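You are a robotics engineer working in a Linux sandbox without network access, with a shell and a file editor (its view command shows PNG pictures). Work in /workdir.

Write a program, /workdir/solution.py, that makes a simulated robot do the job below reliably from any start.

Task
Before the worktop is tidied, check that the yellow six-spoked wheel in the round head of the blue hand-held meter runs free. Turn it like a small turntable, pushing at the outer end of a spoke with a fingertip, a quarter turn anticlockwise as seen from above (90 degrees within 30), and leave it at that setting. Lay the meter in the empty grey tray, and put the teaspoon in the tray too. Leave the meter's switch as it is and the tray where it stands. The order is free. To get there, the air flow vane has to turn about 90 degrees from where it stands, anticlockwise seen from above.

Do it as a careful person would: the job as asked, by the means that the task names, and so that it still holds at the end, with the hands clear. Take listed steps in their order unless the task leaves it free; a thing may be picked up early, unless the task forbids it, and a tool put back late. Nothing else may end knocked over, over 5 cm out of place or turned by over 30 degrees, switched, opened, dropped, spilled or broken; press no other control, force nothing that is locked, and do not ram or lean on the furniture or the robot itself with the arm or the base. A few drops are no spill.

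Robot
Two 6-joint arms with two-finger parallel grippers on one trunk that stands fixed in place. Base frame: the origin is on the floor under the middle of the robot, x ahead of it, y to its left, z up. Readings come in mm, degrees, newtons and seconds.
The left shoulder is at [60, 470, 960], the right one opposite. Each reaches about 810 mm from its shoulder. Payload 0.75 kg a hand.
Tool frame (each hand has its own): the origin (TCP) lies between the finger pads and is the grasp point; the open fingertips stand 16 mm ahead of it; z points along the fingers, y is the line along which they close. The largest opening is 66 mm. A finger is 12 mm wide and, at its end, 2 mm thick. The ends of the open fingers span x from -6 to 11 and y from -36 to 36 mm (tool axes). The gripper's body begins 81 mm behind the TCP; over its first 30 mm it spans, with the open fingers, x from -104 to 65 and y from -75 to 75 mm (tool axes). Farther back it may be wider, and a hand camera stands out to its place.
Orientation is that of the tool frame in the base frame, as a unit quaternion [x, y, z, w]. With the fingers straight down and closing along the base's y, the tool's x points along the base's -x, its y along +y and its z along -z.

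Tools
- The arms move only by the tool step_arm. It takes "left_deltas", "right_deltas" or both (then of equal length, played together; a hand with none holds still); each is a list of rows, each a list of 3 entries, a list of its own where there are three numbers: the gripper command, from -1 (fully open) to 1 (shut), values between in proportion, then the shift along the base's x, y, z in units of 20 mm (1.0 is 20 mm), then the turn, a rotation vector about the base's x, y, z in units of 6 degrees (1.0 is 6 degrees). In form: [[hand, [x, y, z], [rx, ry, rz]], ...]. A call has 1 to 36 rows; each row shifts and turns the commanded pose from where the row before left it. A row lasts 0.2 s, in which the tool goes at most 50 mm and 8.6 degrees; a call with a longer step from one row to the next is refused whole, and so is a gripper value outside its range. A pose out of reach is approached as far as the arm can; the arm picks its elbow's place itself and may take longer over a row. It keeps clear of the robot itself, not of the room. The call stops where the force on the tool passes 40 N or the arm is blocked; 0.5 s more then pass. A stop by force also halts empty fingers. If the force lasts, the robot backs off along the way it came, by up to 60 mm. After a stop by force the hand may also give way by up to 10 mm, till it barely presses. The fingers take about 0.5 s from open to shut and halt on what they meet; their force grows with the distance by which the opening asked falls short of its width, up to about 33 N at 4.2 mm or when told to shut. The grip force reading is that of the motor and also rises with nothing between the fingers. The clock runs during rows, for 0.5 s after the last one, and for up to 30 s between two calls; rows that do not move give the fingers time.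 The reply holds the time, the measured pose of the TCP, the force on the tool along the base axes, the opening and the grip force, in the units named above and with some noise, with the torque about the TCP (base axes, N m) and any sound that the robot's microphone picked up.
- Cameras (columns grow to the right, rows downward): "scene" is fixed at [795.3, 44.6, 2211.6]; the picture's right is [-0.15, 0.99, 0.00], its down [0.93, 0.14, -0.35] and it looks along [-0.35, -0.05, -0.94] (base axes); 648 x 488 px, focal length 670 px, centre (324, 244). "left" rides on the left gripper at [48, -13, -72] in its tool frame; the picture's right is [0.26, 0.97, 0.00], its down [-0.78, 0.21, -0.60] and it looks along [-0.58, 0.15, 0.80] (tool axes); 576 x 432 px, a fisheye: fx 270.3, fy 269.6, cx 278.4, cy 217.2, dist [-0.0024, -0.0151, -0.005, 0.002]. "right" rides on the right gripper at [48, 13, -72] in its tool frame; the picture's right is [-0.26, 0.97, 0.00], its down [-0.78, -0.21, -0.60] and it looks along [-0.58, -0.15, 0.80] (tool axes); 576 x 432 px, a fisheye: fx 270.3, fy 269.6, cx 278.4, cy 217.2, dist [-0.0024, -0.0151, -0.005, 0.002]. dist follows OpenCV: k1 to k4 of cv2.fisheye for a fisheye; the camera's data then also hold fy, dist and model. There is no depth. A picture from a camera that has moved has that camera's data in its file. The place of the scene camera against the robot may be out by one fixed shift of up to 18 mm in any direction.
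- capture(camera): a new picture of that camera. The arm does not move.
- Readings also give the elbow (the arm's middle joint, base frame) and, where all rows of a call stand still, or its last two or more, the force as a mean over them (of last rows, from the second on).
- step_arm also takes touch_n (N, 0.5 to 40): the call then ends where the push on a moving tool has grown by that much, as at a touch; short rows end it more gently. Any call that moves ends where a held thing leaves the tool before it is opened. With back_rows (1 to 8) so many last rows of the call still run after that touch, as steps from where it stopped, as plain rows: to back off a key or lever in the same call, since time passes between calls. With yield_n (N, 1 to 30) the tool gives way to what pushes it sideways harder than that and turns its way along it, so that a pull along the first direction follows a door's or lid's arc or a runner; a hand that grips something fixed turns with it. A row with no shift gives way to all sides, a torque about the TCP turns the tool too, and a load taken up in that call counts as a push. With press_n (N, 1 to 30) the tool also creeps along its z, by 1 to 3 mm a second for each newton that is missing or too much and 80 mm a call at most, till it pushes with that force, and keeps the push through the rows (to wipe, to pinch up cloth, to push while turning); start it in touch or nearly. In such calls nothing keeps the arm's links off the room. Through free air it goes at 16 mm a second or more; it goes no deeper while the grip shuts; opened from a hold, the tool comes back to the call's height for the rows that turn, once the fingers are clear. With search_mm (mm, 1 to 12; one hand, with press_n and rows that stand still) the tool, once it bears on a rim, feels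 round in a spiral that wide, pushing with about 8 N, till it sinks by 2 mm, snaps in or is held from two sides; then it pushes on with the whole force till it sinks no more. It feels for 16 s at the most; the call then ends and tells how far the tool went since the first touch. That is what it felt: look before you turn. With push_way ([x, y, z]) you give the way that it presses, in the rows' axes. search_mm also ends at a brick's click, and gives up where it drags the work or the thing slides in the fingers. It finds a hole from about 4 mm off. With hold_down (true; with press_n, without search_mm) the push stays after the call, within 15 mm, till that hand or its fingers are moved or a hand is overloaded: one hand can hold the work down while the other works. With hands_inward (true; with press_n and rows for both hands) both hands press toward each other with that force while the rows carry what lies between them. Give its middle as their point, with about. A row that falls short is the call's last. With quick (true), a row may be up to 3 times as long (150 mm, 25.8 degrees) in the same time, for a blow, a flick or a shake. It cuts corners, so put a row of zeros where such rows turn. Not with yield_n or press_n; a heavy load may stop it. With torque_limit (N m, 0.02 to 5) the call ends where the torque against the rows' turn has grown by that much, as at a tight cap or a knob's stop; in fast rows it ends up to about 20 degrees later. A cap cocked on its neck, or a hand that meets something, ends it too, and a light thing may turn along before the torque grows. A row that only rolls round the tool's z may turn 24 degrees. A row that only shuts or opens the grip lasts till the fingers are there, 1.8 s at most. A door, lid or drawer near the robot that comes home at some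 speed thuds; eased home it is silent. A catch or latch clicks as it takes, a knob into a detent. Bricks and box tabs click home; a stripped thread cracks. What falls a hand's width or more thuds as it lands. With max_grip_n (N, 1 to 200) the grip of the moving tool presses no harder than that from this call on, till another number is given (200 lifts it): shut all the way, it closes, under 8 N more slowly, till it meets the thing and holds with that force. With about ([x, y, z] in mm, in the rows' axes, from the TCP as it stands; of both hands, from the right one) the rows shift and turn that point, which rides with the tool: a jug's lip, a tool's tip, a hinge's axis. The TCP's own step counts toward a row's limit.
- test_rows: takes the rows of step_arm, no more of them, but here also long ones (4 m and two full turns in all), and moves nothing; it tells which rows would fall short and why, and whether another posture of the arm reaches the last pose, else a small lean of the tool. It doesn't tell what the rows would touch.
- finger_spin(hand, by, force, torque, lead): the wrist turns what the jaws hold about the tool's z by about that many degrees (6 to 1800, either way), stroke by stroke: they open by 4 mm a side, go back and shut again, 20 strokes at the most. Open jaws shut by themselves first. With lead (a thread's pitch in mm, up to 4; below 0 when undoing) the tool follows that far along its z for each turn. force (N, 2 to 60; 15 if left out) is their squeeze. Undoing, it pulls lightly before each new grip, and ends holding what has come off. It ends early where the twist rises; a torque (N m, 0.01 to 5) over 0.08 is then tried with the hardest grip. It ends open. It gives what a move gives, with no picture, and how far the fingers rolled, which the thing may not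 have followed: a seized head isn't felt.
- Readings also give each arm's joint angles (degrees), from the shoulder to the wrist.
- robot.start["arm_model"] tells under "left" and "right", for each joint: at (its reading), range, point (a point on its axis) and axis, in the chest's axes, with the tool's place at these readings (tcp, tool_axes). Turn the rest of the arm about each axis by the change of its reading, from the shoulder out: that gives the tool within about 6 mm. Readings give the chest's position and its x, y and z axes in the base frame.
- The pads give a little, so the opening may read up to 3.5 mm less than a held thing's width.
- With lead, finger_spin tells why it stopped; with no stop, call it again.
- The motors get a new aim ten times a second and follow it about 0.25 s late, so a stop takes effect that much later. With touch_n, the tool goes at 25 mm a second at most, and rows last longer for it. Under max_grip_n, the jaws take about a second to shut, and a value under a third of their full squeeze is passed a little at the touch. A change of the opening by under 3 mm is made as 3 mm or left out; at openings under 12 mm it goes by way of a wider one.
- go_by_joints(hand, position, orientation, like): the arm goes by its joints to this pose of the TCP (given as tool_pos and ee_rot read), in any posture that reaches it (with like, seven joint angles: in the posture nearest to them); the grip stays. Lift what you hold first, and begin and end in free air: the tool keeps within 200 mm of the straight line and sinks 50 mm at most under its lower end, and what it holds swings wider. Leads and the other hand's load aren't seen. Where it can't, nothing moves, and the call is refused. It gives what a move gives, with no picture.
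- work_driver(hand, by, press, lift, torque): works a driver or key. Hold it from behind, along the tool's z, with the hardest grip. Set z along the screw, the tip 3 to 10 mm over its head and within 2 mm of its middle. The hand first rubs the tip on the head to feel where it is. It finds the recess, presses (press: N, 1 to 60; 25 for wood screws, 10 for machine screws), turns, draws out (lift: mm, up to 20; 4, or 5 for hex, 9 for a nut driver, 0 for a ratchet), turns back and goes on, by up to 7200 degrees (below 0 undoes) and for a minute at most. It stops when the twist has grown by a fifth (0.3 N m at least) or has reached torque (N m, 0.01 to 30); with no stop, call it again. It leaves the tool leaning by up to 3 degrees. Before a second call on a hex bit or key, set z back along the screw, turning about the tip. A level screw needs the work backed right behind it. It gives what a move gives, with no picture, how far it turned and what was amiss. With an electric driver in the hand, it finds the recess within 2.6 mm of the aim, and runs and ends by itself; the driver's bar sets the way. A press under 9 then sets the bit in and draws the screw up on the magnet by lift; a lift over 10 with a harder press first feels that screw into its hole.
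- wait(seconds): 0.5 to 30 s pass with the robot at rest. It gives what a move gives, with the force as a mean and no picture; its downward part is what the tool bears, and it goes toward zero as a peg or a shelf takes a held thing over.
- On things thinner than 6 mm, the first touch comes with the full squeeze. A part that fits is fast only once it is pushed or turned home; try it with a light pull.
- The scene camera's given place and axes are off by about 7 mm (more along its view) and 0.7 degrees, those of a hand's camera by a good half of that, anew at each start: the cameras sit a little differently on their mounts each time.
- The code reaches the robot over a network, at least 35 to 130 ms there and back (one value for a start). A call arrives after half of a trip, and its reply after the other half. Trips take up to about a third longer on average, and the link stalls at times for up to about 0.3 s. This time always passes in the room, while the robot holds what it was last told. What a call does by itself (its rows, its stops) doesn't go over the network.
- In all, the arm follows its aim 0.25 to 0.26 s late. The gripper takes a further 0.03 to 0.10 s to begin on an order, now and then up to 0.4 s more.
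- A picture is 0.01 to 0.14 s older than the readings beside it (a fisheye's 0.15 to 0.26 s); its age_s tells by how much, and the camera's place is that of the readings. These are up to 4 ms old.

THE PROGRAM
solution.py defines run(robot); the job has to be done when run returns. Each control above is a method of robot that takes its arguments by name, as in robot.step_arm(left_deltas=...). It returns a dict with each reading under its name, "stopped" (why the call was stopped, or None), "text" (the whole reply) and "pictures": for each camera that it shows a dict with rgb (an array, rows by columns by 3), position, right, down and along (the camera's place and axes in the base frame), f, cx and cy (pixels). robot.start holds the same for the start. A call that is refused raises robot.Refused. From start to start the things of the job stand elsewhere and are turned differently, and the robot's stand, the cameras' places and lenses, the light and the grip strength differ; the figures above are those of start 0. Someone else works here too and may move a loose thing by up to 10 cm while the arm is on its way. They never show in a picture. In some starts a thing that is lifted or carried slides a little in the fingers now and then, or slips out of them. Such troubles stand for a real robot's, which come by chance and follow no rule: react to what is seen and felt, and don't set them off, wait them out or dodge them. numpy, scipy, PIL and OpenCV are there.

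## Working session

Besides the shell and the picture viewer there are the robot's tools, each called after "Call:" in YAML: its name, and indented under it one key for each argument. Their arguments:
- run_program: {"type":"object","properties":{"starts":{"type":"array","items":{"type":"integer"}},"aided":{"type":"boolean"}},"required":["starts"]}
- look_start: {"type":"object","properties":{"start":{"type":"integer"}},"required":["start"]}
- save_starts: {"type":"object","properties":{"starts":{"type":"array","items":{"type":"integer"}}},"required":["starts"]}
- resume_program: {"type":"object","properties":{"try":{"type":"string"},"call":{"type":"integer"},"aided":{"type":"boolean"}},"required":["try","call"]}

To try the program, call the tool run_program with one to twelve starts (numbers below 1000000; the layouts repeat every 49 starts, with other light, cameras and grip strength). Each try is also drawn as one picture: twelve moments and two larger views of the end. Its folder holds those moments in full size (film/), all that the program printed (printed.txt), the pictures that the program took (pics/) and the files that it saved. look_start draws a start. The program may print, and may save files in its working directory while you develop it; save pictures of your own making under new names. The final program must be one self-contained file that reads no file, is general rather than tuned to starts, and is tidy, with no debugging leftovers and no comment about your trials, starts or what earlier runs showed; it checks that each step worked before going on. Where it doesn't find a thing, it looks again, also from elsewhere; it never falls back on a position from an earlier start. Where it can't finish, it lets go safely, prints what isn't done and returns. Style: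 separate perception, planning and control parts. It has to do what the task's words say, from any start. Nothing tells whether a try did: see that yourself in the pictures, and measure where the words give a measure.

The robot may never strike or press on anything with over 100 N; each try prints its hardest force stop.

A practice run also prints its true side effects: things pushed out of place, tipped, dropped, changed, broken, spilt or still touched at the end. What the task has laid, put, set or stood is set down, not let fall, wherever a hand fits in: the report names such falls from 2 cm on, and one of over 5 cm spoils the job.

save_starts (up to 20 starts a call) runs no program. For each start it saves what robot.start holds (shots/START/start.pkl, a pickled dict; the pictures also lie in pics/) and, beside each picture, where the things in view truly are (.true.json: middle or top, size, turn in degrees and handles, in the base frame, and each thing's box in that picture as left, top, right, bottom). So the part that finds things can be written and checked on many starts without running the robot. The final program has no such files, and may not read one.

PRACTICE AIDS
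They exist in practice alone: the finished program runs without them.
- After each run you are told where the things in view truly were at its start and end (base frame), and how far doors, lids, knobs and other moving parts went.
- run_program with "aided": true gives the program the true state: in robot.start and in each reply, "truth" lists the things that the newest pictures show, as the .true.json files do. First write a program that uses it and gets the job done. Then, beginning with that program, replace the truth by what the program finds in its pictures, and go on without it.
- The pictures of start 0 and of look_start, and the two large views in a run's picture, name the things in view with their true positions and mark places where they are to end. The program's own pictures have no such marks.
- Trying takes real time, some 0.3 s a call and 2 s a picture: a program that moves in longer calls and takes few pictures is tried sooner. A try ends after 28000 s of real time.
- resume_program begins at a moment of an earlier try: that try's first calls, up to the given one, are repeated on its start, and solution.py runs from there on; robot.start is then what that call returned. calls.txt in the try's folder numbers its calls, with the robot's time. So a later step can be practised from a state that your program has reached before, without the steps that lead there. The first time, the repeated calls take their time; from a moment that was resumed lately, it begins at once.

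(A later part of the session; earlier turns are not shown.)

```bash
cd /workdir && cat src/a_head.py src/b_view.py
```

```text
"""Turn the air flow meter's wheel a quarter turn, then lay the meter and the teaspoon in the tray.

Lengths are in mm and angles in degrees. A pose is a 4 x 4 matrix, or a stack of them. The frame of
a thing has its origin under the thing's middle on the surface it lies on, x along its length, z up.
"""
import copy
import itertools
from collections import Counter, defaultdict, namedtuple
from functools import cached_property, partial, reduce

import cv2
import numpy as np
from scipy import ndimage
from scipy.spatial.transform import Rotation

# ======================================================================================
# Shapes and sizes
# ======================================================================================

WORKTOP_Z = 915.0
WORK_X, WORK_Y = (200.0, 760.0), (-680.0, 680.0)
WHEEL_TURN, WHEEL_TOLERANCE = 90.0, 30.0

# A thing is made of boxes (x from, x to, y from, y to, top). The meter's x points to its round
# head, the spoon's to its bowl.
Shape = namedtuple("Shape", "name boxes")
BODY, HEAD, SWITCH = (-89, 33, -27, 27, 28), (33, 89, -28, 28, 19.6), (-72, -46, -9, 9, 52)
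METER = Shape("meter", (BODY, HEAD, SWITCH))
SPOON = Shape("teaspoon", ((-70, 25, -4.5, 4.5, 14), (25, 70, -14.5, 14.5, 12)))
TRAY = Shape("tray", ((-110, 110, 75, 80, 40), (-110, 110, -80, -75, 40),
                      (105, 110, -80, 80, 40), (-110, -105, -80, 80, 40)))
TRAY_OUTSIDE, TRAY_INSIDE, TRAY_TOP, TRAY_FLOOR = np.array([110.0, 80.0]), np.array([105.0, 75.0]), 40.0, 3.0
LEAST_LIKENESS = {METER: 0.2, SPOON: 0.35, TRAY: 0.3}

DISPLAY_X, DISPLAY_HALF_WIDTH = (-13.6, 12.6), 21.5
HUB = np.array([61.0, 0.0, 10.6])
RING_INNER, RING_OUTER, RING_TOP = 23.7, 27.8, 19.6
SPOKE_LENGTH, SPOKE_HALF_WIDTH, SPOKE_PITCH = 20.1, 3.65, 60.0
BOWL, BOWL_HALF = np.array([47.5, 0.0, 8.0]), np.array([22.5, 14.5, 0.0])

# Hand, in the tool frame. A finger is a wedge that ends in a thin edge along x.
FULL_OPENING = 66.0
TIP_Z, TIP_X, TIP_INSET = 16.0, (-0.7, 8.7), 0.6
CAMERA_MOUNT = {
    "left": ([48.2, -12.9, -71.6], [0.256, 0.9667, 0.0], [-0.577, 0.153, 0.8023]),
    "right": ([48.3, 12.9, -71.8], [-0.256, 0.9667, 0.0], [-0.577, -0.153, 0.8023]),
}

# How a thing is held: where along it and with the fingertips how high, the opening and the greatest
# sideways lean for taking it and for letting go, and the openings that mean it is in the hand.
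Grip = namedtuple("Grip", "along tip_height take release held")
Handling = namedtuple("Handling", "opening lean")
GRIPS = {METER: Grip((-8, -22, 6), 7.0, Handling(FULL_OPENING, 7.0), Handling(63.0, 14.0), (48.0, 60.0)),
         SPOON: Grip((-15, -30), 0.0, Handling(30.0, 10.0), Handling(20.0, 26.0), (1.5, 12.0))}
PUSH_OPENING, PUSH_RADIUS = 22.0, 16.0
CARRY_MARGIN = 14.0
CARRY_HEIGHT = TRAY_TOP + CARRY_MARGIN
CLUTTER_HEIGHT, CLUTTER_MARGIN = 60.0, 28.0
LEAST_SLACK, GOOD_SLACK = 6.0, 22.0
HOVER_LEAN = 8.0
FREE_HEIGHT, LOOKOUT_HEIGHT = 100.0, 150.0
PARK = np.array([250.0, 560.0, 1130.0])
MOST_ROUNDS, MOST_FAILURES = 24, 5


class Trouble(Exception):
    """A step did not work."""


# ======================================================================================
# Geometry
# ======================================================================================

def pose(position=(0, 0, 0), rotation=np.eye(3)):
    position = np.asarray(position, float)
    result = np.zeros(np.broadcast_shapes(position.shape[:-1], rotation.shape[:-2]) + (4, 4))
    result[..., :3, :3], result[..., :3, 3], result[..., 3, 3] = rotation, position, 1
    return result


def turn(vector):
    """Rotation matrix of a rotation vector."""
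    return Rotation.from_rotvec(np.radians(vector)).as_matrix()


def turn_between(start, end):
    """Rotation vector that takes one pose's axes to another's."""
    return np.degrees(Rotation.from_matrix(end[:3, :3] @ start[:3, :3].T).as_rotvec())


def flat_pose(x, y, yaw, z=WORKTOP_Z):
    return pose(np.stack(np.broadcast_arrays(x, y, z), -1), turn(np.multiply.outer(yaw, [0, 0, 1])))


def yaw_of(frame):
    return np.degrees(np.arctan2(frame[..., 1, 0], frame[..., 0, 0]))


def tilt_of(frame):
    return np.degrees(np.arccos(np.clip(frame[..., 2, 2], -1, 1)))


def apply(frame, points):
    """Points of a frame in the frame outside it; a stack of frames gives a stack of point sets."""
    points = np.asarray(points, float)
    shift = frame[..., None, :3, 3] if frame.ndim > 2 and points.ndim > 1 else frame[..., :3, 3]
    return points @ np.swapaxes(frame[..., :3, :3], -1, -2) + shift


def inverse(frame):
    return np.linalg.inv(frame)


def raised(frame, height):
    return pose([0, 0, height]) @ frame


def nudged(frame, change, about=(0, 0, 0)):
    """The pose shifted by change[:3] and turned by change[3:6] about a point, all in its own axes."""
    rotation = turn(change[..., 3:6])
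    return frame @ pose(change[..., :3] + np.asarray(about) - rotation @ about, rotation)


def distance(first, second):
    return np.linalg.norm(first[..., :3, 3] - second[..., :3, 3], axis=-1)


def heading(angle):
    angle = np.radians(angle)
    return np.stack([np.cos(angle), np.sin(angle), np.zeros_like(angle)], -1)


def wrap(angle, period=360.0):
    return (angle + period / 2) % period - period / 2


def unit(vectors):
    return vectors / np.maximum(np.linalg.norm(vectors, axis=-1, keepdims=True), 1e-9)


def ramp(values, zero, one):
    return np.clip((values - zero) / (one - zero), 0, 1)


def grid(*axes):
    return np.array(list(itertools.product(*axes)), float)


def border(x0, x1, y0, y1, heights, spacing):
    """Points round a rectangle, at each of the heights."""
    xs, ys = (np.linspace(low, high, int(np.ceil((high - low) / spacing)) + 1) for low, high in ((x0, x1), (y0, y1)))
    return np.r_[grid(xs, (y0, y1), heights), grid((x0, x1), ys, heights)]


def footprint(shape):
    return np.concatenate([border(*box[:4], [0], 14) for box in shape.boxes])


def finger_corners(height, opening, sign):
    """Corners of a finger's cross-section at a height above its tip, those on its back first."""
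    pad = opening / 2 - TIP_INSET
    xs = TIP_X[0] - 0.36 * height, TIP_X[1] + 0.22 * height + 0.5 * max(height - 45, 0)
    ys = pad + 1.5 + 0.35 * min(height, 50), pad + 0.05 * height
    return np.array([[x, sign * y, TIP_Z - height] for y in ys for x in xs])


# ======================================================================================
# Perception
# ======================================================================================

class View:
    """A picture with its camera's pose, and the part of it that nothing known hides."""

    def __init__(self, picture, camera=None):
        if camera is None:
            axes = np.array([picture["right"], picture["down"], picture["along"]]).T
            camera = pose(picture["position"], Rotation.from_matrix(axes).as_matrix())
        self.picture, self.camera = picture, camera
        self.fisheye = picture.get("model") == "fisheye"
        self.focal = np.array([picture["f"], picture.get("fy", picture["f"])])
        self.centre = np.array([picture["cx"], picture["cy"]])
        self.rgb = cv2.GaussianBlur(np.asarray(picture["rgb"], np.float32), (0, 0), 0.7)
        rows, columns = self.rgb.shape[:2]
        self.free = np.zeros((rows, columns), np.uint8)
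        self.free[4:-4, 4:-4] = 1
        if self.fisheye:
            self.free &= cv2.circle(np.zeros_like(self.free), (columns // 2, rows // 2), int(0.478 * columns), 1, -1)

    def project(self, points):
        local = apply(inverse(self.camera), points)
        if not self.fisheye:
            return self.centre + self.focal * local[..., :2] / local[..., 2:]
        radius = np.maximum(np.hypot(local[..., 0], local[..., 1]), 1e-9)
        angle = np.minimum(np.arctan2(radius, local[..., 2]), 1.5)
        bent = angle * np.polyval([*self.picture["dist"][::-1], 1.0], angle ** 2)
        return self.centre + self.focal * local[..., :2] * (bent / radius)[..., None]

    def scale(self, point):
        """Pixels to a millimetre at a point."""
        return self.focal[0] / np.linalg.norm(point - self.camera[:3, 3], axis=-1)

    def hide(self, points):
        """Leave out the part of the picture that a convex body with these corners covers."""
        hull = cv2.convexHull(self.project(points).round().astype(np.int32))
        cv2.polylines(cv2.fillConvexPoly(self.free, hull, 0), [hull], True, 0, 5)

    def hide_fingers(self, tool, opening):
        for sign, height in itertools.product((1, -1), range(0, 80, 10)):
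            self.hide(apply(tool, np.r_[finger_corners(height, opening, sign),
                                        finger_corners(height + 10, opening, sign)]))

    def hide_thing(self, shape, frame):
        self.hide(apply(frame, np.concatenate([border(*box[:4], (0, box[4]), 20) for box in shape.boxes])))

    def at(self, image, points):
        """An image's values where these points appear."""
        pixels = np.clip(self.project(points) + 0.5, 0, np.array(image.shape[1::-1]) - 1).astype(int)
        return image[pixels[..., 1], pixels[..., 0]]

    def sees(self, points):
        return self.at(self.free, points) > 0

    @cached_property
    def wood(self):
        """The worktop's colour in this picture."""
        red, green, blue = self.rgb.transpose(2, 0, 1)
        warmth = (red - blue) / (red + blue + 8)
        wooden = (warmth > 0.1) & (warmth < 0.45) & (green > 50)
        return np.median(self.rgb[wooden], 0) if wooden.sum() > 500 else np.array([150.0, 124.0, 90.0])

    @cached_property
    def tint(self):
        """Blueness beside the worktop: wood is near 0, grey near 0.5, blue over 1, yellow under -1."""
        logs = np.log((self.rgb + 6) / (self.wood + 6))
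        return logs[..., 2] - logs[..., 0]

    @cached_property
    def shade(self):
        """Brightness beside the worktop's."""
        return self.rgb[..., 1] / self.wood[1]

    @cached_property
    def woodiness(self):
        return ramp(self.tint, 0.34, 0.18) * ramp(self.tint, -0.8, -0.5)


class Pattern:
    """What a thing looks like. Each part is (points, an image that should be 1 where they appear,
    weight); the first part lies round the anchor."""

    def __init__(self, view, anchor, parts):
        self.view, self.anchor = view, np.asarray(anchor, float) * [1, 1, 0]
        self.parts = [(points, np.where(view.free, image, 0.5), weight) for points, image, weight in parts]

    def likeness(self, frames, parts=None):
        return np.prod([self.view.at(image, apply(frames, points)).mean(-1) ** weight
                        for points, image, weight in self.parts[:parts]], axis=0)

    def refine(self, guess, spread):
        """The best pose near a guess, and its likeness. spread is how far off the guess may be, in
        shifts along and turns about its own axes."""
        random, spread = np.random.default_rng(0), np.asarray(spread, float)
        changes = random.uniform(-1, 1, (3000, 6))
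        for _ in range(7):
            frames = nudged(guess, changes * spread)
            scores = self.likeness(frames)
            order = np.argsort(-scores * np.exp(-0.03 * (changes ** 2).sum(1)))
            best = changes[order[:30]]
            scatter = 1.5 * np.cov(best.T) + 1e-4 * np.eye(6)
            changes = np.r_[best, random.multivariate_normal(best.mean(0), scatter, 500)]
        return frames[order[0]], scores[order[0]]

    def search(self, spots, avoid=()):
        """The best pose with the anchor near one of the spots and away from the poses to avoid,
        and its likeness."""
        spots = spots[self.view.sees(spots) & (self.view.scale(spots) > 0.3)]
        if not len(spots):
            return None, 0.0
        scores = self.likeness(pose(spots - self.anchor), 1)
        spots = spots[np.argsort(-scores)[:min((scores >= 0.7 * scores.max()).sum() + 100, 2500)]]
        frames = (pose(spots)[:, None] @ flat_pose(0, 0, np.arange(0, 360, 6.0), 0)).reshape(-1, 4, 4)
        frames = frames @ pose(-self.anchor)
        scores = np.concatenate([self.likeness(some) for some in np.array_split(frames, 30)])
        for place in avoid:
            scores[distance(frames, place) < 35] = 0
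        found = []
        for _ in range(3):
            frame = frames[scores.argmax()]
            scores[distance(frames, frame) < 35] = 0
            found.append(self.refine(frame, [8, 8, 10, 0, 0, 6]))
        return max(found, key=lambda result: result[1])


def meter_pattern(view):
    blue, yellow = ramp(view.tint, 0.75, 1.05), ramp(view.tint, -0.4, -0.8)
    angles = np.arange(0, 360, 20.0)
    wheel = HUB + np.concatenate([radius * heading(angles + radius) for radius in (4, 9, 13)])
    body = np.r_[grid((-82, -70, -58, -46, -34, -18, 17, 28), (-21, -15, 15, 21), [BODY[4]]),
                 HUB * [1, 1, 0] + [0, 0, RING_TOP] + 25.7 * heading(angles)]
    around = np.r_[border(-95, 95, -33, 33, (0, 24), 24), grid((-9, 0, 8), (-17, -6, 6, 17), [BODY[4]])]
    return Pattern(view, HUB, [(wheel, yellow, 1), (body, blue, 1), (around, 1 - blue, 1)])


def tray_sides(eye):
    """Each side of the tray: the ends of its rim, its outward direction and whether an eye at this
    point of the tray's frame sees the wall from outside."""
    corners = np.r_[TRAY_OUTSIDE, TRAY_TOP] * np.array([[1, -1, 1], [1, 1, 1], [-1, 1, 1], [-1, -1, 1]])
    for index, outward in enumerate(heading(np.arange(0, 360, 90.0))):
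        yield corners[[index, (index + 1) % 4]], outward, (eye - corners[index]) @ outward > 0


def tray_pattern(view, guess=None):
    grey = ramp(view.shade, 0.27, 0.42) * ramp(view.shade, 1.25, 1.0) * (1 - view.woodiness)
    floor = np.concatenate([radius * heading(np.arange(0, 360, 30.0)) for radius in (25, 60)]) + [0, 0, TRAY_TOP]
    eye = np.zeros(3) if guess is None else apply(inverse(guess), view.camera[:3, 3])
    inside, around = [], []
    for ends, outward, facing in tray_sides(eye):
        rim = np.linspace(*ends, 10)[1:-1]
        for margin in (3, 9, 15):
            inside.extend(rim - margin * outward)
            around.extend(rim * [1, 1, not facing] + margin * outward)
    return Pattern(view, (0, 0, 0), [(floor, 0.4 + 0.6 * grey, 1), (np.array(inside), 1 - view.woodiness, 3),
                                     (np.array(around), view.woodiness, 1)])


def spoon_pattern(view, near, on_wood):
    """On the worktop, polished steel lacks the wood's colour; in the tray, it is lighter or darker
    than the ground round it."""
    window = 2 * int(np.clip(30 * view.scale(near), 8, 60)) + 1
    ground = cv2.medianBlur(view.rgb.astype(np.uint8), window).astype(np.float32)
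    if on_wood:
        colour = np.maximum(ground[..., 0] - ground[..., 2], 0.15 * (view.wood[0] - view.wood[2]))
        steel = ramp((view.rgb[..., 0] - view.rgb[..., 2]) / colour, 0.88, 0.5)
    else:
        steel = ramp(np.abs(np.log((view.rgb[..., 1] + 15) / (ground[..., 1] + 15))), 0.1, 0.3)
    steel *= ramp(np.abs(view.tint), 1.1, 0.8)
    if on_wood:
        steel *= ground[..., 0] - ground[..., 2] > 0.1 * (ground[..., 0] + ground[..., 2])
    angles, xs = np.arange(0, 360, 20.0), np.linspace(-67, 20, 16)
    bowl = BOWL + np.concatenate([share * BOWL_HALF * heading(angles) for share in (0.4, 0.85)])
    middle = np.c_[xs, 0 * xs, np.interp(xs, (-70, 0, 25), (2, 11, 10))]
    width = np.outer(np.interp(xs, (-40, 10), (4.2, 2.1)), (0, 1, 0))
    handle = np.r_[middle - 0.5 * width, middle + 0.5 * width]
    around = np.r_[middle + width + (0, 4, 0), middle - width - (0, 4, 0), grid((-75, -80), (-2, 2), [2]),
                   BOWL + (BOWL_HALF + (4, 4, 0)) * heading(np.arange(-150, 151, 20.0))]
    plain = (1 - steel) * (view.woodiness if on_wood else 1)
    return Pattern(view, BOWL, [(bowl, steel, 1), (handle, steel, 1), (around, plain, 2)])


class Outline:
    """Points on a thing's edges, each with the edge's direction, its outward side and the
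    index of the picture channel that drops across it."""

    def __init__(self):
        self.points, self.tangents, self.outward = np.empty((3, 0, 3))
        self.channel = np.empty(0, int)

    def add(self, points, tangents, outward, channel):
        self.points = np.r_[self.points, points]
        self.tangents = np.r_[self.tangents, np.broadcast_to(tangents, points.shape)]
        self.outward = np.r_[self.outward, np.broadcast_to(outward, points.shape)]
        self.channel = np.r_[self.channel, np.full(len(points), channel)]

    def add_line(self, start, end, outward, channel, count):
        start, end = np.asarray(start, float), np.asarray(end, float)
        shares = np.linspace(0.12, 0.88, count)[:, None]
        self.add(start + shares * (end - start), unit(end - start), outward, channel)

    def in_picture(self, view, frame):
        """Pixels of the points, and the outward normals of the edges there."""
        pixels = view.project(apply(frame, self.points))
        along = view.project(apply(frame, self.points + 0.1 * self.tangents)) - pixels
        normals = unit(along[:, ::-1] * [1, -1])
        outward = view.project(apply(frame, self.points + 0.1 * self.outward)) - pixels
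        return pixels, normals * np.where((normals * outward).sum(1) < 0, -1, 1)[:, None]

    def profiles(self, channels, pixels):
        """Channel values at pixels, which are indexed by the outline's points first."""
        values = np.zeros(pixels.shape[:-1])
        for index in np.unique(self.channel):
            chosen = pixels[self.channel == index]
            values[self.channel == index] = ndimage.map_coordinates(
                channels[index], [chosen[..., 1], chosen[..., 0]], order=1, mode="nearest")
        return values


def fit_outline(view, channels, model, showing, spread, reaches, contrast):
    """Fit a model to the picture's edges.

    model(change) gives an outline and its pose, showing(outline, pose) the points that are in sight.
    spread is the change to be expected in each parameter, reaches are the search distances in
    pixels, round by round. Returns the change and which points lie on an edge.
    """
    spread = np.asarray(spread, float)
    change = np.zeros(len(spread))

    def pixels_at(values):
        outline, frame = model(values)
        return view.project(apply(frame, outline.points))

    for reach in reaches:
        outline, frame = model(change)
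        pixels, normals = outline.in_picture(view, frame)
        offsets = np.arange(-reach - 0.75, reach + 0.76, 0.25)
        values = outline.profiles(channels, pixels[:, None] + offsets[:, None] * normals[:, None])
        drops, offsets = values[:, :-6] - values[:, 6:], offsets[3:-3]
        best = (drops * (1 - 0.4 * (offsets / reach) ** 2)).argmax(1)
        near = np.abs(offsets - offsets[best, None]) <= 1.5
        peak = np.where(near, drops, 0).max(1)
        weights = np.where(near, np.maximum(drops - 0.7 * peak[:, None], 0), 0)
        misses = (weights * offsets).sum(1) / np.maximum(weights.sum(1), 1e-9)
        found = showing(outline, frame) & (peak > contrast) & (np.abs(misses) < reach - 0.25)
        slopes = np.stack([((pixels_at(change + 0.01 * step) - pixels) * normals).sum(1) / 0.01
                           for step in np.eye(len(spread))], 1)
        step, noise = np.zeros(len(spread)), max(0.5, reach / 4)
        for _ in range(6):
            trust = found / (noise ** 2 + (misses - slopes @ step) ** 2)
            step = np.linalg.solve(slopes.T @ (slopes * trust[:, None]) + np.diag(spread ** -2),
                                   slopes.T @ (trust * misses) - change / spread ** 2)
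        change = change + step
    return change, found & (np.abs(misses - slopes @ step) < 1.0)


def edge_scores(view, channels, outline, frames, showing, limit):
    """How well the outline lies on edges at each of several nearby poses."""
    _, normals = outline.in_picture(view, frames[len(frames) // 2])
    pixels = view.project(apply(frames, outline.points)).swapaxes(0, 1)
    drops = (outline.profiles(channels, pixels - 2 * normals[:, None])
             - outline.profiles(channels, pixels + 2 * normals[:, None]))
    return np.clip(drops[showing], -limit, limit).mean(0) / limit


def nominal_mount(side):
    position, right, along = (np.array(vector) for vector in CAMERA_MOUNT[side])
    return pose(position, Rotation.from_matrix(np.c_[right, np.cross(along, right), along]).as_matrix())


def measure_mount(picture, side):
    """The hand camera's pose in the tool frame, from the outline of the open fingers.
    Also returns the share of that outline that was found."""
    outline = Outline()
    heights = np.linspace(1.5, 24, 14)[:, None]
    for sign in (1, -1):
        pad = sign * (FULL_OPENING / 2 - TIP_INSET)
        for corner, slope, outward in (([TIP_X[1], sign * 35.3, TIP_Z], [0.21, sign * 0.42, -1], [1, 0, 0]),
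                                       ([TIP_X[0], pad, TIP_Z], [-0.35, sign * 0.1, -1], [-1, -sign, 0])):
            outline.add(corner + heights * slope, slope, outward, 0)
        outline.add_line([TIP_X[0] + 1, pad, TIP_Z], [TIP_X[1] - 1, pad, TIP_Z], [0, -sign, 1], 0, 7)
    view = View(picture, nominal_mount(side))
    darkness = -view.rgb.max(2)
    everywhere = np.ones(len(outline.points), bool)
    frames = pose(grid(np.arange(-9, 9.1, 0.75), np.arange(-7.5, 7.6, 0.75), np.arange(-10, 10.1, 2)))
    start = frames[edge_scores(view, [-np.log(25 - darkness)], outline, frames, everywhere, 0.6).argmax()]
    eye = view.camera[:3, 3]
    change, found = fit_outline(view, [darkness], lambda values: (outline, nudged(start, values, eye)),
                                lambda *_: everywhere, [3, 3, 3, 0.15, 0.15, 0.15], (5, 3, 2, 2), 12)
    return inverse(nudged(start, change, eye)) @ view.camera, found.mean()
```

```bash
cd /workdir && cat src/c_meter.py src/d_world.py src/e_kin.py
```

```text
DISPLAY, SPOKES, RING_INSIDE, RING_OUTSIDE = range(4)


def meter_outline(wheel):
    outline = Outline()
    (x0, x1), half, z = DISPLAY_X, DISPLAY_HALF_WIDTH, BODY[4] + 0.3
    for x, sign in ((x0, -1), (x1, 1)):
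        outline.add_line([x, -half, z], [x, half, z], [sign, 0, 0], DISPLAY, 12)
        outline.add_line([x0, sign * half, z], [x1, sign * half, z], [0, sign, 0], DISPLAY, 8)
    for angle in wheel + np.arange(0, 360, SPOKE_PITCH):
        along, across = heading(angle), heading(angle + 90)
        end, half = HUB + SPOKE_LENGTH * along, SPOKE_HALF_WIDTH * across
        for sign in (1, -1):
            outline.add_line(HUB + 8.5 * along + sign * half, end + sign * half, sign * across, SPOKES, 5)
        outline.add_line(end - 0.8 * half, end + 0.8 * half, along, SPOKES, 3)
    angles = np.arange(0, 360, 7.5)
    middle = np.r_[HUB[:2], RING_TOP]
    outline.add(middle + RING_INNER * heading(angles), heading(angles + 90), -heading(angles), RING_INSIDE)
    outline.add(middle + RING_OUTER * heading(angles), heading(angles + 90), heading(angles), RING_OUTSIDE)
    return outline


class MeterFit:
    """The meter's pose and its wheel's angle (known up to a spoke pitch), fitted to the edges near
    a guess. spread is how far off the guess may be in shift, tilt and yaw."""

    def __init__(self, view, guess, spread):
        self.view = view
        red, green, blue = view.rgb.transpose(2, 0, 1)
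        self.channels = [red, (red + green) / 2 - 0.5 * blue, blue, blue - red]
        shift, tilt, yaw = spread
        start, wheel = self.search(guess, shift)
        first = float(np.clip(3 * view.scale(apply(start, HUB)), 3, 7))

        def model(change):
            return meter_outline(wheel + change[6]), nudged(start, change, HUB)

        change, found = fit_outline(view, self.channels, model, self.showing, [shift] * 3 + [tilt, tilt, yaw, 8],
                                    (first, first, 4, 3, 2, 2), 8)
        outline, self.pose = model(change)
        self.wheel = wheel + change[6]
        self.found = np.bincount(outline.channel[found], minlength=4)
        self.share = found.sum() / max(self.showing(outline, self.pose).sum(), 1)
        self.wheel_seen = self.share > 0.55 and self.found[SPOKES] >= 14
        self.body_seen = self.share > 0.55 and self.found[DISPLAY] >= 14

    def showing(self, outline, frame):
        """Which outline points are hidden neither by the meter itself nor by the fingers."""
        points = outline.points
        rays = apply(inverse(frame), self.view.camera[:3, 3]) - points

        def crossing(z):
            return points + rays * ((z - points[:, 2]) / rays[:, 2])[:, None]

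        under_rim = np.linalg.norm(crossing(RING_TOP)[:, :2] - HUB[:2], axis=1) > RING_INNER - 0.8
        above = crossing(BODY[4])
        under_body = (above[:, 0] < BODY[1]) & (np.abs(above[:, 1]) < BODY[3])
        wall_shows = (rays * outline.outward).sum(1) > 0.05 * rays[:, 2]
        hidden = ((outline.channel == SPOKES) & under_rim) | ((outline.channel != DISPLAY) & under_body)
        hidden |= (outline.channel == RING_OUTSIDE) & (wall_shows | (points[:, 0] < HUB[0] - 15))
        return ~hidden & self.view.sees(apply(frame, points))

    def search(self, guess, shift):
        """The best shift of the guess and the best angle of the wheel."""
        steps = np.linspace(-1.5 * shift, 1.5 * shift, 11)
        frames = guess @ pose(grid(steps, steps, [-shift, 0, shift]))
        best = (-np.inf, guess, 0.0)
        for angle in np.arange(0, SPOKE_PITCH, 7.5):
            outline = meter_outline(angle)
            showing = self.showing(outline, guess)
            if showing.any():
                scores = edge_scores(self.view, self.channels, outline, frames, showing, 40)
                if scores.max() > best[0]:
                    best = (scores.max(), frames[scores.argmax()], angle)
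        return best[1:]


class TrayFit:
    """The tray's pose, fitted to the edges near a guess."""

    def __init__(self, view, guess):
        self.view = view
        greyness = 100 * cv2.GaussianBlur(np.clip(view.tint, -0.15, 0.5), (0, 0), 0.8)
        darkness = -30 * np.log(view.shade + 0.1)
        self.channels = [greyness, darkness, greyness + darkness]
        fits = [self.fit(guess @ pose(shift)) for shift in grid((0, -12, 12), (0, -12, 12), [3])]
        self.share, self.pose, self.found = self.fit(max(fits, key=lambda fit: fit[0])[1])
        self.seen = self.share > 0.5 and self.found[::2].max() >= 5 and self.found[1::2].max() >= 5

    def fit(self, start):
        """The share of the visible outline that lies on edges, the pose, and the points found on each side."""
        outline, sides = Outline(), []
        for index, (ends, outward, facing) in enumerate(tray_sides(apply(inverse(start), self.view.camera[:3, 3]))):
            for height, channel in ((0, 0), (1, 1)) if facing else ((1, 2),):
                outline.add_line(*(ends * [1, 1, height]), outward, channel, 24)
                sides += [index] * 24

        def showing(_, frame):
            return self.view.sees(apply(frame, outline.points))

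        change, found = fit_outline(self.view, self.channels, lambda values: (outline, nudged(start, values)),
                                    showing, [6, 6, 5, 2, 2, 3], (12, 8, 5, 3, 2), 5)
        fitted = nudged(start, change)
        return found.sum() / (showing(outline, fitted).sum() + 5), fitted, np.bincount(np.array(sides)[found], minlength=4)


Sighting = namedtuple("Sighting", "pose spoke")


def search_for(shape, view, avoid=(), around=None, in_tray=False):
    """Look for a thing all over the worktop, or round a pose. Returns its pose, or None."""
    spacing = 10 if shape is TRAY else 5
    spots = grid(np.arange(*WORK_X, spacing), np.arange(*WORK_Y, spacing), [WORKTOP_Z])
    if around is not None:
        spots = spots[np.linalg.norm(spots - around[:3, 3], axis=1) < 170]
    if shape is SPOON:
        pattern = spoon_pattern(view, spots[view.scale(spots).argmax()], not in_tray)
    else:
        pattern = meter_pattern(view) if shape is METER else tray_pattern(view, around)
    frame, likeness = pattern.search(spots, avoid)
    return flat_pose(*frame[:2, 3], yaw_of(frame)) if likeness > LEAST_LIKENESS[shape] else None


def measure(shape, view, guess, spread, in_tray=False):
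    """A thing's pose in a hand camera's picture near a guess and, for the meter, the angle of a
    spoke. spread is how far off the guess may be in shift, tilt and yaw. None if it is not there."""
    shift, tilt, yaw = spread
    if shape is SPOON:
        pattern = spoon_pattern(view, guess[:3, 3], not in_tray)
        frame, likeness = pattern.refine(guess, [shift, shift, 0, 0, 0, yaw])
        return Sighting(frame, None) if likeness > LEAST_LIKENESS[shape] else None
    if shift > 8:
        pattern = meter_pattern(view) if shape is METER else tray_pattern(view, guess)
        guess, _ = pattern.refine(guess, [shift, shift, 12, tilt, tilt, yaw])
        spread = (4, 3, 2)
    if shape is TRAY:
        fit = TrayFit(view, guess)
        return Sighting(fit.pose, None) if fit.seen else None
    fit = MeterFit(view, guess, spread)
    return Sighting(fit.pose, fit.wheel if fit.wheel_seen else None) if fit.wheel_seen or fit.body_seen else None


class Wheel:
    """How far the wheel has turned. Its spokes are alike, so it is followed in small steps."""

    def __init__(self):
        self.first, self.turned = None, 0.0

    def note(self, spoke, expected=0.0):
        if self.first is None:
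            self.first = spoke
        self.turned += expected + wrap(spoke - self.spoke - expected, SPOKE_PITCH)

    @property
    def spoke(self):
        return self.first + self.turned

    @property
    def lacking(self):
        return WHEEL_TURN - self.turned


class World:
    """Where the things are, and what else stands on the worktop."""

    CELL, CORNER, CELLS = 5.0, np.array([100.0, -800.0]), (170, 320)

    def __init__(self):
        self.poses = {}
        self.room = self.footing = np.zeros(self.CELLS)

    def update(self, shape, frame):
        """Note a thing's pose. What lies in the tray keeps its place in it."""
        if shape is TRAY:
            change = frame @ inverse(self.poses[TRAY])
            self.poses.update({other: change @ self.poses[other] for other in (METER, SPOON) if self.in_tray(other)})
        self.poses[shape] = frame

    def map_worktop(self, view):
        """Measure for each cell how far off other things are (room), and bare wood ends (footing)."""
        cells = np.insert(self.CORNER + self.CELL * np.indices(self.CELLS).transpose(1, 2, 0), 2, WORKTOP_Z, 2)
        in_picture = view.sees(cells)
        for shape, frame in self.poses.items():
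            view.hide_thing(shape, frame)
        covered = ndimage.binary_dilation(in_picture & ~view.sees(cells), iterations=2)
        wooden = in_picture & (view.at(view.woodiness, cells) > 0.5)
        bare = wooden & (view.at(view.shade, cells) > 0.6)
        patches, _ = ndimage.label(ndimage.binary_opening(bare, iterations=2))
        largest = patches == 1 + np.bincount(patches.ravel(), minlength=2)[1:].argmax()
        worktop = np.zeros(self.CELLS, np.uint8)
        if largest.any():
            cv2.fillConvexPoly(worktop, cv2.convexHull(cv2.findNonZero(largest.astype(np.uint8))), 1)
        worktop = ndimage.binary_erosion(worktop, iterations=2)
        self.room = self.CELL * ndimage.distance_transform_edt(~ndimage.binary_opening(worktop & ~wooden & ~covered))
        self.footing = self.CELL * ndimage.distance_transform_edt(worktop & ~ndimage.binary_opening(~bare & ~covered))

    def at(self, layer, points):
        cells = np.clip((points[..., :2] - self.CORNER) / self.CELL + 0.5, 0, np.array(self.CELLS) - 1).astype(int)
        return layer[cells[..., 0], cells[..., 1]]

    def obstacles(self, without):
        return [(box, frame) for shape, frame in self.poses.items() if shape is not without for box in shape.boxes]

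    def clutter_gap(self, points):
        """How far points are beside the unknown things, and how far above them."""
        return np.maximum(self.at(self.room, points) - CLUTTER_MARGIN, 0), points[..., 2] - WORKTOP_Z - CLUTTER_HEIGHT

    def over_tray(self, points):
        return (np.abs(apply(inverse(self.poses[TRAY]), points)[..., :2]) < TRAY_OUTSIDE).all(-1)

    def in_tray(self, shape):
        return shape in self.poses and self.over_tray(apply(self.poses[shape], footprint(shape))).all()

    def rest_height(self, shape, frame):
        """The height of the surface that a thing lies on at this place."""
        return WORKTOP_Z + TRAY_FLOOR * (shape is not TRAY and self.over_tray(frame[:3, 3]))


# ======================================================================================
# Planning
# ======================================================================================

class Kinematics:
    """One arm's six moving joints, from the model that the robot gives.

    forward() and solve() deal in poses as the motors read them, all else in true poses. Between the
    two lie a turn about the TCP (skew) and a difference in height (sag), which the camera shows.
    """

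    def __init__(self, start, side):
        model = start["arm_model"][side]
        chest = pose(start["chest position"], np.array(start["chest axes"]).T)
        self.moving = [i for i, (low, high) in enumerate(model["range"]) if high > low]
        self.rest = np.array(model["at"])[self.moving]
        self.limits = np.array(model["range"])[self.moving]
        self.points = apply(chest, model["point"])[self.moving]
        self.axes = unit(np.array(model["axis"])[self.moving] @ chest[:3, :3].T)
        self.tool = chest @ pose(model["tcp"], Rotation.from_matrix(np.array(model["tool_axes"]).T).as_matrix())
        self.shoulder, elbow, _, wrist = self.points[1:5]
        self.hand_length = np.linalg.norm(self.tool[:3, 3] - wrist)
        self.arm_length = np.linalg.norm(elbow - self.shoulder) + np.linalg.norm(wrist - elbow)
        self.skew, self.sag = np.eye(3), np.zeros(3)

    def as_true(self, reading):
        return pose(reading[:3, 3] + self.sag, self.skew @ reading[:3, :3])

    def as_read(self, tool):
        return pose(tool[:3, 3] - self.sag, self.skew.T @ tool[:3, :3])

    def forward(self, joints):
        """The tool's pose, and how it shifts and turns for a degree of each joint."""
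        chain, axes, points = np.eye(4), [], []
        for axis, point, rotation in zip(self.axes, self.points, turn(self.axes * (joints - self.rest)[:, None])):
            axes.append(chain[:3, :3] @ axis)
            points.append(apply(chain, point))
            chain = chain @ pose(point - rotation @ point, rotation)
        tool = chain @ self.tool
        return tool, np.c_[np.radians(np.cross(axes, tool[:3, 3] - np.array(points))), axes].T

    def solve(self, target, joints):
        """Joint angles for a tool pose, near the given ones."""
        joints = np.array(joints, float)
        for _ in range(40):
            tool, slopes = self.forward(joints)
            error = np.r_[target[:3, 3] - tool[:3, 3], turn_between(tool, target)]
            step = np.linalg.solve(slopes.T @ slopes + 1e-4 * np.eye(6), slopes.T @ error)
            joints += step * min(1, 20 / max(np.abs(step).max(), 1e-9))
            if np.abs(step).max() < 1e-3:
                break
        return joints

    def wrist(self, tools):
        """Where the wrist is, seen from the shoulder."""
        return tools[..., :3, 3] - self.sag - self.hand_length * tools[..., :3, 2] @ self.skew - self.shoulder

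    def slack(self, tools):
        """How far the arm is from being stretched straight at these tool poses."""
        return self.arm_length - np.linalg.norm(self.wrist(tools), axis=-1)

    def roll(self, tools):
        """Nearly the last joint's angle at these tool poses: 0 with the camera toward the shoulder."""
        back = self.wrist(tools) * [-1, -1, 0]
        return np.degrees(np.arctan2((back * tools[..., :3, 1]).sum(-1), (back * tools[..., :3, 0]).sum(-1)))

    def leaned(self, tools, limit):
        """The poses, leaned sideways about the TCP as far as it takes to reach them, up to a limit."""
        axes = unit(np.cross(tools[..., :3, 1], (0, 0, 1)))
        gain = np.radians(self.hand_length) * (unit(self.wrist(tools)) * np.cross(axes, tools[..., :3, 2])).sum(-1)
        angles = np.clip(np.maximum(GOOD_SLACK - self.slack(tools), 0) * gain / (gain ** 2 + 0.5), -limit, limit)
        rotations = turn((axes * angles[..., None]).reshape(-1, 3)).reshape(axes.shape + (3,))
        return pose(tools[..., :3, 3], rotations @ tools[..., :3, :3])

    def within_reach(self, tool):
        """The pose itself or, if that is out of reach, one tipped and then drawn toward the shoulder."""
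        outward = unit(self.wrist(tool) * [1, 1, 0])
        tip = np.clip((LEAST_SLACK - self.slack(tool)) / 3, 0, 6)
        tool = pose(tool[:3, 3], turn(tip * np.cross(outward, (0, 0, 1))) @ tool[:3, :3])
        wrist = self.wrist(tool)
        excess = np.hypot(*wrist[:2]) - np.sqrt((self.arm_length - LEAST_SLACK) ** 2 - wrist[2] ** 2)
        return pose(-max(excess, 0) * outward) @ tool

    def path(self, start, end, step):
        """Tool poses on the straight line between two, turning the way round that the last joint allows."""
        paths = []
        for spin in wrap(yaw_of(end) - yaw_of(start)) + np.array([0, -360, 360]):
            spun = turn([0, 0, spin]) @ start[:3, :3]
            lean = turn_between(pose(rotation=spun), end)
            count = np.ceil(max(distance(start, end) / step, (abs(spin) + np.linalg.norm(lean)) / 7, 1))
            shares = np.linspace(0, 1, int(count) + 1)[:, None]
            paths.append(pose(start[:3, 3] + shares * (end[:3, 3] - start[:3, 3]),
                              turn((shares - 1) * [0, 0, spin]) @ turn(shares * lean) @ spun))
        return next((path[1:] for path in paths if np.abs(np.diff(self.roll(path))).max() < 180), paths[0][1:])

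    def lookout(self, point, height):
        """A tool pose from which the hand's camera sees a point on the worktop."""
        back = (self.shoulder - point) * [1, 1, 0]
        for away in range(0, 400, 10):
            tool = pose(np.r_[point[:2], WORKTOP_Z + height] + away * unit(back),
                        hand_down(np.degrees(np.arctan2(back[1], back[0])), min(away / 12, 20)))
            if self.slack(tool) > 25:
                break
        return tool


def hand_down(yaw, pitch=0.0):
    """Tool axes with the fingers down and the camera on the side that yaw points to; pitch leans
    the hand toward that side."""
    return turn(np.multiply.outer(yaw, [0, 0, 1])) @ turn(np.multiply.outer(pitch, [0, 1, 0])) @ np.diag([1.0, -1, -1])
```

```bash
cd /workdir && cat src/f_plan.py src/g_arm.py
```

```text
def finger_points(opening, signs=(1, -1)):
    return np.concatenate([finger_corners(height, opening, sign) for height in range(0, 61, 10) for sign in signs])


def hand_points():
    return np.r_[border(-104, 65, -75, 75, [-81], 25), border(35, 65, -35, 35, [-59], 18)]


def gaps(points, obstacles):
    """For each box, how far the points are beside it and how far above it."""
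    for (x0, x1, y0, y1, top), frame in obstacles:
        x, y, z = np.moveaxis(apply(inverse(frame), points), -1, 0)
        yield np.hypot(x - np.clip(x, x0, x1), y - np.clip(y, y0, y1)), z - top


def clearance(found_gaps):
    """The least distance within each set of points."""
    return reduce(np.minimum, (np.hypot(beside, np.maximum(above, 0)).min(-1) for beside, above in found_gaps), np.inf)


def ease(world, kinematics, tools, hovers, fingers, obstacles):
    """How well an arm can come down to these tool poses from the ones above them, from 0 to 1."""
    slack = np.minimum(kinematics.slack(tools), kinematics.slack(hovers))
    scores = np.sqrt(ramp(slack, LEAST_SLACK, GOOD_SLACK) * ramp(np.abs(kinematics.roll(tools)), 160, 145))
    possible = scores > 0
    hand, fingers = apply(tools[possible], hand_points()), apply(tools[possible], fingers)
    scores[possible] *= (ramp(clearance(gaps(fingers, obstacles)), 0, 9) * ramp(clearance(gaps(hand, obstacles)), 2, 13)
                         * (0.3 + 0.7 * ramp(clearance([world.clutter_gap(hand)]), 0, 12)))
    return scores


class Stroke(namedtuple("Stroke", "side finger pitch start end")):
    """A push round the wheel between two angles of the meter's frame. One finger goes inside the
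    ring with its pad outward, leaning so that a corner of its tip drops between two spokes."""

    def tip(self, opening):
        return np.array([np.interp(self.pitch, (-1, 1), TIP_X), -self.finger * (opening / 2 - TIP_INSET), TIP_Z])

    def tool(self, angle, height, opening=PUSH_OPENING):
        """The tool's pose in the meter's frame, with the tip at a height above the spokes."""
        axes = hand_down(angle + 90 * self.finger, self.pitch)
        return pose(HUB + PUSH_RADIUS * heading(angle) + [0, 0, height] - axes @ self.tip(opening), axes)


def plan_stroke(world, kinematics, spoke, wanted):
    """The best stroke for turning the wheel by about this much, given the angle of a spoke."""
    meter, way = world.poses[METER], np.sign(wanted)
    obstacles = world.obstacles(METER) + [(BODY, meter), (SWITCH, meter)]
    leans = {22: 1.0, 15: 0.8, 0: 0.4, -15: 0.2, -25: 0.2}
    sweeps = np.linspace(0, wanted + 8 * way, 12)
    best = (0, None)
    for side, finger, lean, gap in itertools.product(kinematics, (-1, 1), leans, range(6)):
        start = wrap(spoke + SPOKE_PITCH * (gap + 0.5) + 5 * way * np.sign(lean))
        stroke = Stroke(side, finger, finger * way * lean, start, start)
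        tools = meter @ stroke.tool(start + sweeps, 0)
        scores = ease(world, kinematics[side], tools, raised(tools, 40), finger_points(PUSH_OPENING, [finger]), obstacles)
        scores = leans[lean] * np.minimum.accumulate(scores) * np.linspace(0, 1, len(sweeps)) ** 1.5
        scores[np.abs(sweeps) < 20] = 0
        if scores.max() > best[0]:
            best = scores.max(), stroke._replace(end=start + sweeps[scores.argmax()])
    if best[1] is None:
        raise Trouble("no fingertip can get at the wheel")
    return best[1]


def grasps(shape):
    """Tool poses in a thing's frame for holding it, and how good a hold each gives."""
    grip = GRIPS[shape]
    along, flip, pitch = grid(grip.along, (0, 180), (0, 12, -12, 20, -20, 27, -27, 34)).T
    axes = hand_down(flip, pitch)
    tips = apply(pose(rotation=axes), finger_corners(0, 0, 1))
    tools = pose(np.c_[along - tips[..., 0].mean(1), 0 * along, grip.tip_height - tips[..., 2].min(1)], axes)
    above_it = clearance(gaps(apply(tools, hand_points()), [(box, np.eye(4)) for box in shape.boxes]))
    return tools, ramp(above_it, 3, 12) * (1 - (pitch / 90) ** 2) * (1 - np.abs(along - grip.along[0]) / 150)


def tray_places(world, shape):
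    """Poses for a thing on the tray's floor, and how good each is."""
    xs = (0, 20, -20) if shape is SPOON else (0, 4, -4)
    x, y, flip, yaw = grid(xs, np.arange(-54, 55, 6), (0, 180), (0, 8, -8, 16, -16, 24, -24)).T
    places = world.poses[TRAY] @ flat_pose(x, y, flip + yaw, TRAY_FLOOR)
    outline = apply(places, footprint(shape))
    merit = (world.over_tray(outline).all(1) * ramp(clearance(gaps(outline, world.obstacles(shape))), 4, 14)
             * (1 - np.abs(yaw) / 200) * (1 - np.abs(x) / 200))
    return places[merit > 0], merit[merit > 0]


def worktop_places(world, shape):
    """Free poses for a thing on the worktop, and how good each is."""
    places = flat_pose(*grid(np.arange(280, 600, 25), np.arange(-400, 401, 25), np.arange(0, 360, 20)).T)
    outline = apply(places, footprint(shape))
    merit = (~world.over_tray(outline).any(1) * ramp(clearance(gaps(outline, world.obstacles(shape))), 12, 25)
             * ramp(world.at(world.room, outline).min(1), 35, 55) * ramp(world.at(world.footing, outline).min(1), 0, 15))
    return places[merit > 0], merit[merit > 0]


def ease_of_holding(world, kinematics, shape, tools, handling):
    """ease() for taking or letting go of a thing with the tool at these poses; leaning counts against it."""
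    leaned = kinematics.leaned(tools, handling.lean)
    hovers = kinematics.leaned(raised(tools, CARRY_HEIGHT), handling.lean + HOVER_LEAN)
    return (ease(world, kinematics, leaned, hovers, finger_points(handling.opening), world.obstacles(shape))
            * (1 - 0.4 * np.abs(leaned[..., 2, 1]) / np.sin(np.radians(handling.lean))))


def room_for_spoon(world, kinematics, meter_places):
    """How well the spoon can go into the tray beside the meter at each of these places."""
    tray_only = copy.copy(world)
    tray_only.poses = {TRAY: world.poses[TRAY]}
    (places, merit), (holds, hold_merit) = tray_places(tray_only, SPOON), grasps(SPOON)
    release, rooms = GRIPS[SPOON].release, []
    for arm in kinematics.values():
        scores = merit[:, None] * hold_merit * ease_of_holding(tray_only, arm, SPOON, places[:, None] @ holds, release)
        best, usable = scores.max(1), scores.any(1)
        tools = arm.leaned(places @ holds[scores.argmax(1)], release.lean)
        points = np.concatenate([apply(places, footprint(SPOON)), apply(tools, finger_points(release.opening))], 1)
        if SPOON in world.poses and arm.slack(world.poses[SPOON] @ holds).max() < GOOD_SLACK:
            best *= 0.4
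        rooms.append([(best[usable] * ramp(clearance(gaps(points[usable], [(box, place) for box in METER.boxes])), 3, 13))
                      .max(initial=0) for place in meter_places])
    return np.max(rooms, 0)


def goal_places(world, kinematics, shape):
    places, merit = tray_places(world, shape)
    if shape is METER and not world.in_tray(SPOON):
        merit = merit * (0.01 + room_for_spoon(world, kinematics, places))
    return places, merit


Carry = namedtuple("Carry", "score side hold place")


def plan_carry(world, kinematics, shape, goals):
    """The best way to take a thing to one of the goals, or else to a place on the worktop from
    which a second carry gets it there."""
    holds, hold_merit = grasps(shape)
    grip = GRIPS[shape]

    def eases(places, handling, merit=np.ones(1)):
        return np.array([merit[:, None] * ease_of_holding(world, arm, shape, places[:, None] @ holds, handling)
                         for arm in kinematics.values()])

    def best(scores, places):
        side, place, hold = np.unravel_index(scores.argmax(), scores.shape)
        return Carry(scores.max(), list(kinematics)[side], holds[hold], places[place])

    if not len(goals[0]):
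        raise Trouble("there is no room for the %s" % shape.name)
    pick = eases(world.poses[shape][None], grip.take) * hold_merit
    put = eases(goals[0], grip.release, goals[1])
    carry = best(pick * put, goals[0])
    if carry.score < 0.5 * (put * hold_merit).max():
        stops, merit = worktop_places(world, shape)
        if len(stops):
            between = eases(stops, grip.take, merit)
            onward = (between * hold_merit * put.max(1, keepdims=True)).max((0, 2))
            carry = max(carry, best(0.5 * pick * between * onward[:, None], stops), key=lambda option: option.score)
    if carry.score <= 0:
        raise Trouble("no arm can take the %s there" % shape.name)
    return carry


def best_goal(world, kinematics, shape, hold, goals, near):
    """The best of the goals near a pose for a thing that is held in this way."""
    places, merit = goals
    away = distance(places, near) + np.abs(wrap(yaw_of(places) - yaw_of(near)))
    scores = merit * np.exp(-away / 120) * ease_of_holding(world, kinematics, shape, places @ hold, GRIPS[shape].release)
    if scores.max() <= 0:
        raise Trouble("the %s cannot be laid down as it is held" % shape.name)
    return places[scores.argmax()]


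def carry_path(world, kinematics, shape, hold, start, end):
    """Tool poses that take a held thing from one pose to another, just clear of what lies between."""
    tools = kinematics.leaned(kinematics.path(start @ hold, end @ hold, 22), GRIPS[shape].release.lean + HOVER_LEAN)
    points = apply(tools, np.r_[apply(inverse(hold), footprint(shape)), hand_points()])
    lifts = np.max([np.where(beside < 15, CARRY_MARGIN - above, 0).max(1)
                    for beside, above in [*gaps(points, world.obstacles(shape)), world.clutter_gap(points)]], 0)
    lifts = ndimage.maximum_filter1d(np.maximum(lifts, 0), 3)
    return pose(np.outer(lifts, (0, 0, 1))) @ tools


# ======================================================================================
# Control
# ======================================================================================

class Arm:
    """One arm with its hand and camera.

    Friction lets each joint rest anywhere within a dead band round its command. The arm keeps
    track of where in that band each joint is (lag), and commands each move with the band taken up.
    """

    DEAD_BAND, STILL = np.array([0.13, 0.92, 0.36, 0.05, 0.13, 0.15]), 0.07
    ROW_SHIFT, ROW_TURN, ROW_TIME, MAX_ROWS = 20.0, 6.0, 0.2, 36

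    def __init__(self, robot, side):
        self.robot, self.side = robot, side
        self.kinematics = Kinematics(robot.start, side)
        self.mount, self.mount_share = nominal_mount(side), 0.0
        self.lag, self.grip = np.zeros(6), -1.0
        self.read(robot.start)

    @property
    def tool(self):
        return self.kinematics.as_true(self.reading)

    def read(self, reply):
        name = self.side + "_"
        self.reading = pose(reply[name + "tool_pos"], Rotation.from_quat(reply[name + "ee_rot"]).as_matrix())
        rough = np.array(reply[name + "joint angles"])[self.kinematics.moving]
        self.joints = self.kinematics.solve(self.reading, rough)
        self.opening = reply[name + "finger_gap"]

    def play(self, commands, rests, **options):
        """Send the steps between these joint commands as rows. Returns why the arm stopped, if it did."""
        poses, rows = [self.kinematics.forward(joints)[0] for joints in commands], []
        for before, after in zip(poses, poses[1:]):
            shift, rotation = after[:3, 3] - before[:3, 3], turn_between(before, after)
            count = int(max(np.linalg.norm(shift) / 48, np.linalg.norm(rotation) / 8.4)) + 1
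            rows += [[self.grip, list(shift / count / self.ROW_SHIFT), list(rotation / count / self.ROW_TURN)]] * count
        rows += [[self.grip, [0, 0, 0], [0, 0, 0]]] * rests
        for first in range(0, len(rows), self.MAX_ROWS):
            reply = self.robot.step_arm(**{self.side + "_deltas": rows[first:first + self.MAX_ROWS]}, **options)
            self.read(reply)
            if reply["stopped"]:
                return reply["stopped"]
        return None

    def follow(self, tools, **options):
        """Move through these tool poses, one to a row. Returns whether a touch ended the move."""
        kinematics = self.kinematics
        joints = goal = origin = self.joints
        commands, lag = [joints + self.lag], 0.7 * self.lag
        for tool in tools:
            goal = kinematics.solve(kinematics.as_read(kinematics.within_reach(tool)), goal)
            if (goal < kinematics.limits[:, 0]).any() or (goal > kinematics.limits[:, 1]).any():
                raise Trouble("a joint of the %s arm would meet its stop" % self.side)
            moving = np.abs(goal - joints) > self.STILL
            taken_up = np.where(moving, np.sign(goal - joints) * self.DEAD_BAND, lag)
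            origin, lag = np.where(taken_up != lag, joints, origin), taken_up
            if len(commands) == 1:
                commands.append(joints + lag)
            joints = np.where(moving, goal, joints)
            commands.append(joints + lag)
        stopped = self.play(commands, 1, **options)
        under_way = (np.abs(lag) == self.DEAD_BAND) & ((self.joints - origin) * np.sign(lag) > 0.2)
        self.lag = np.where(under_way, lag, np.clip(commands[-1] - self.joints, -self.DEAD_BAND, self.DEAD_BAND))
        if stopped:
            self.lag[:] = 0
            if "touch_n" not in options:
                raise Trouble("the %s arm was stopped (%s)" % (self.side, stopped))
        return bool(stopped)

    def move(self, target, speed=150.0, within=np.inf, **options):
        """Move the tool to a pose on a straight line, and correct it till it is within some distance."""
        for _ in range(3):
            touched = self.follow(self.kinematics.path(self.tool, target, speed * self.ROW_TIME), **options)
            if touched or distance(self.tool, self.kinematics.within_reach(target)) < within:
                break
        return touched

    def lower(self, target, force):
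        """Go down to a pose, or till the hand meets something. The first, short move takes up the
        joints' friction, which would otherwise be felt as a touch."""
        self.move(raised(self.tool, -4), 30)
        return self.move(target, 25, touch_n=force)

    def rise(self, height):
        """Go straight up till the TCP is at least this high above the worktop."""
        lacking = WORKTOP_Z + height - self.tool[2, 3]
        if lacking > 3:
            self.move(raised(self.tool, lacking), 70)

    def park(self):
        sign = np.sign(self.kinematics.shoulder[1])
        target = pose(PARK * [1, sign, 1], hand_down(180 + 25 * sign))
        if distance(self.tool, target) > 40:
            self.rise(FREE_HEIGHT)
            self.grip = -1.0
            self.move(target, 200)

    def set_opening(self, opening, rests=4):
        self.grip = float(np.clip(1 - 2 * opening / FULL_OPENING, -1, 1))
        self.play([], rests)

    def look(self):
        picture = self.robot.capture(camera=self.side)["pictures"][self.side]
        if self.opening > FULL_OPENING - 1 and self.mount_share < 0.97:
            mount, share = measure_mount(picture, self.side)
            if share > max(self.mount_share, 0.6):
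                self.mount, self.mount_share = mount, share
        view = View(picture, self.tool @ self.mount)
        view.hide_fingers(self.tool, self.opening)
        return view

    def level(self, view, seen, height):
        """Correct the readings, and the view, by a thing that lies level at a known height.
        Returns its corrected pose."""
        in_hand = inverse(self.tool) @ seen
        self.kinematics.skew = turn(np.degrees(np.cross(seen[:3, 2], (0, 0, 1)))) @ self.kinematics.skew
        self.kinematics.sag[2] += height - (self.tool @ in_hand)[2, 3]
        view.camera = self.tool @ self.mount
        return self.tool @ in_hand
```

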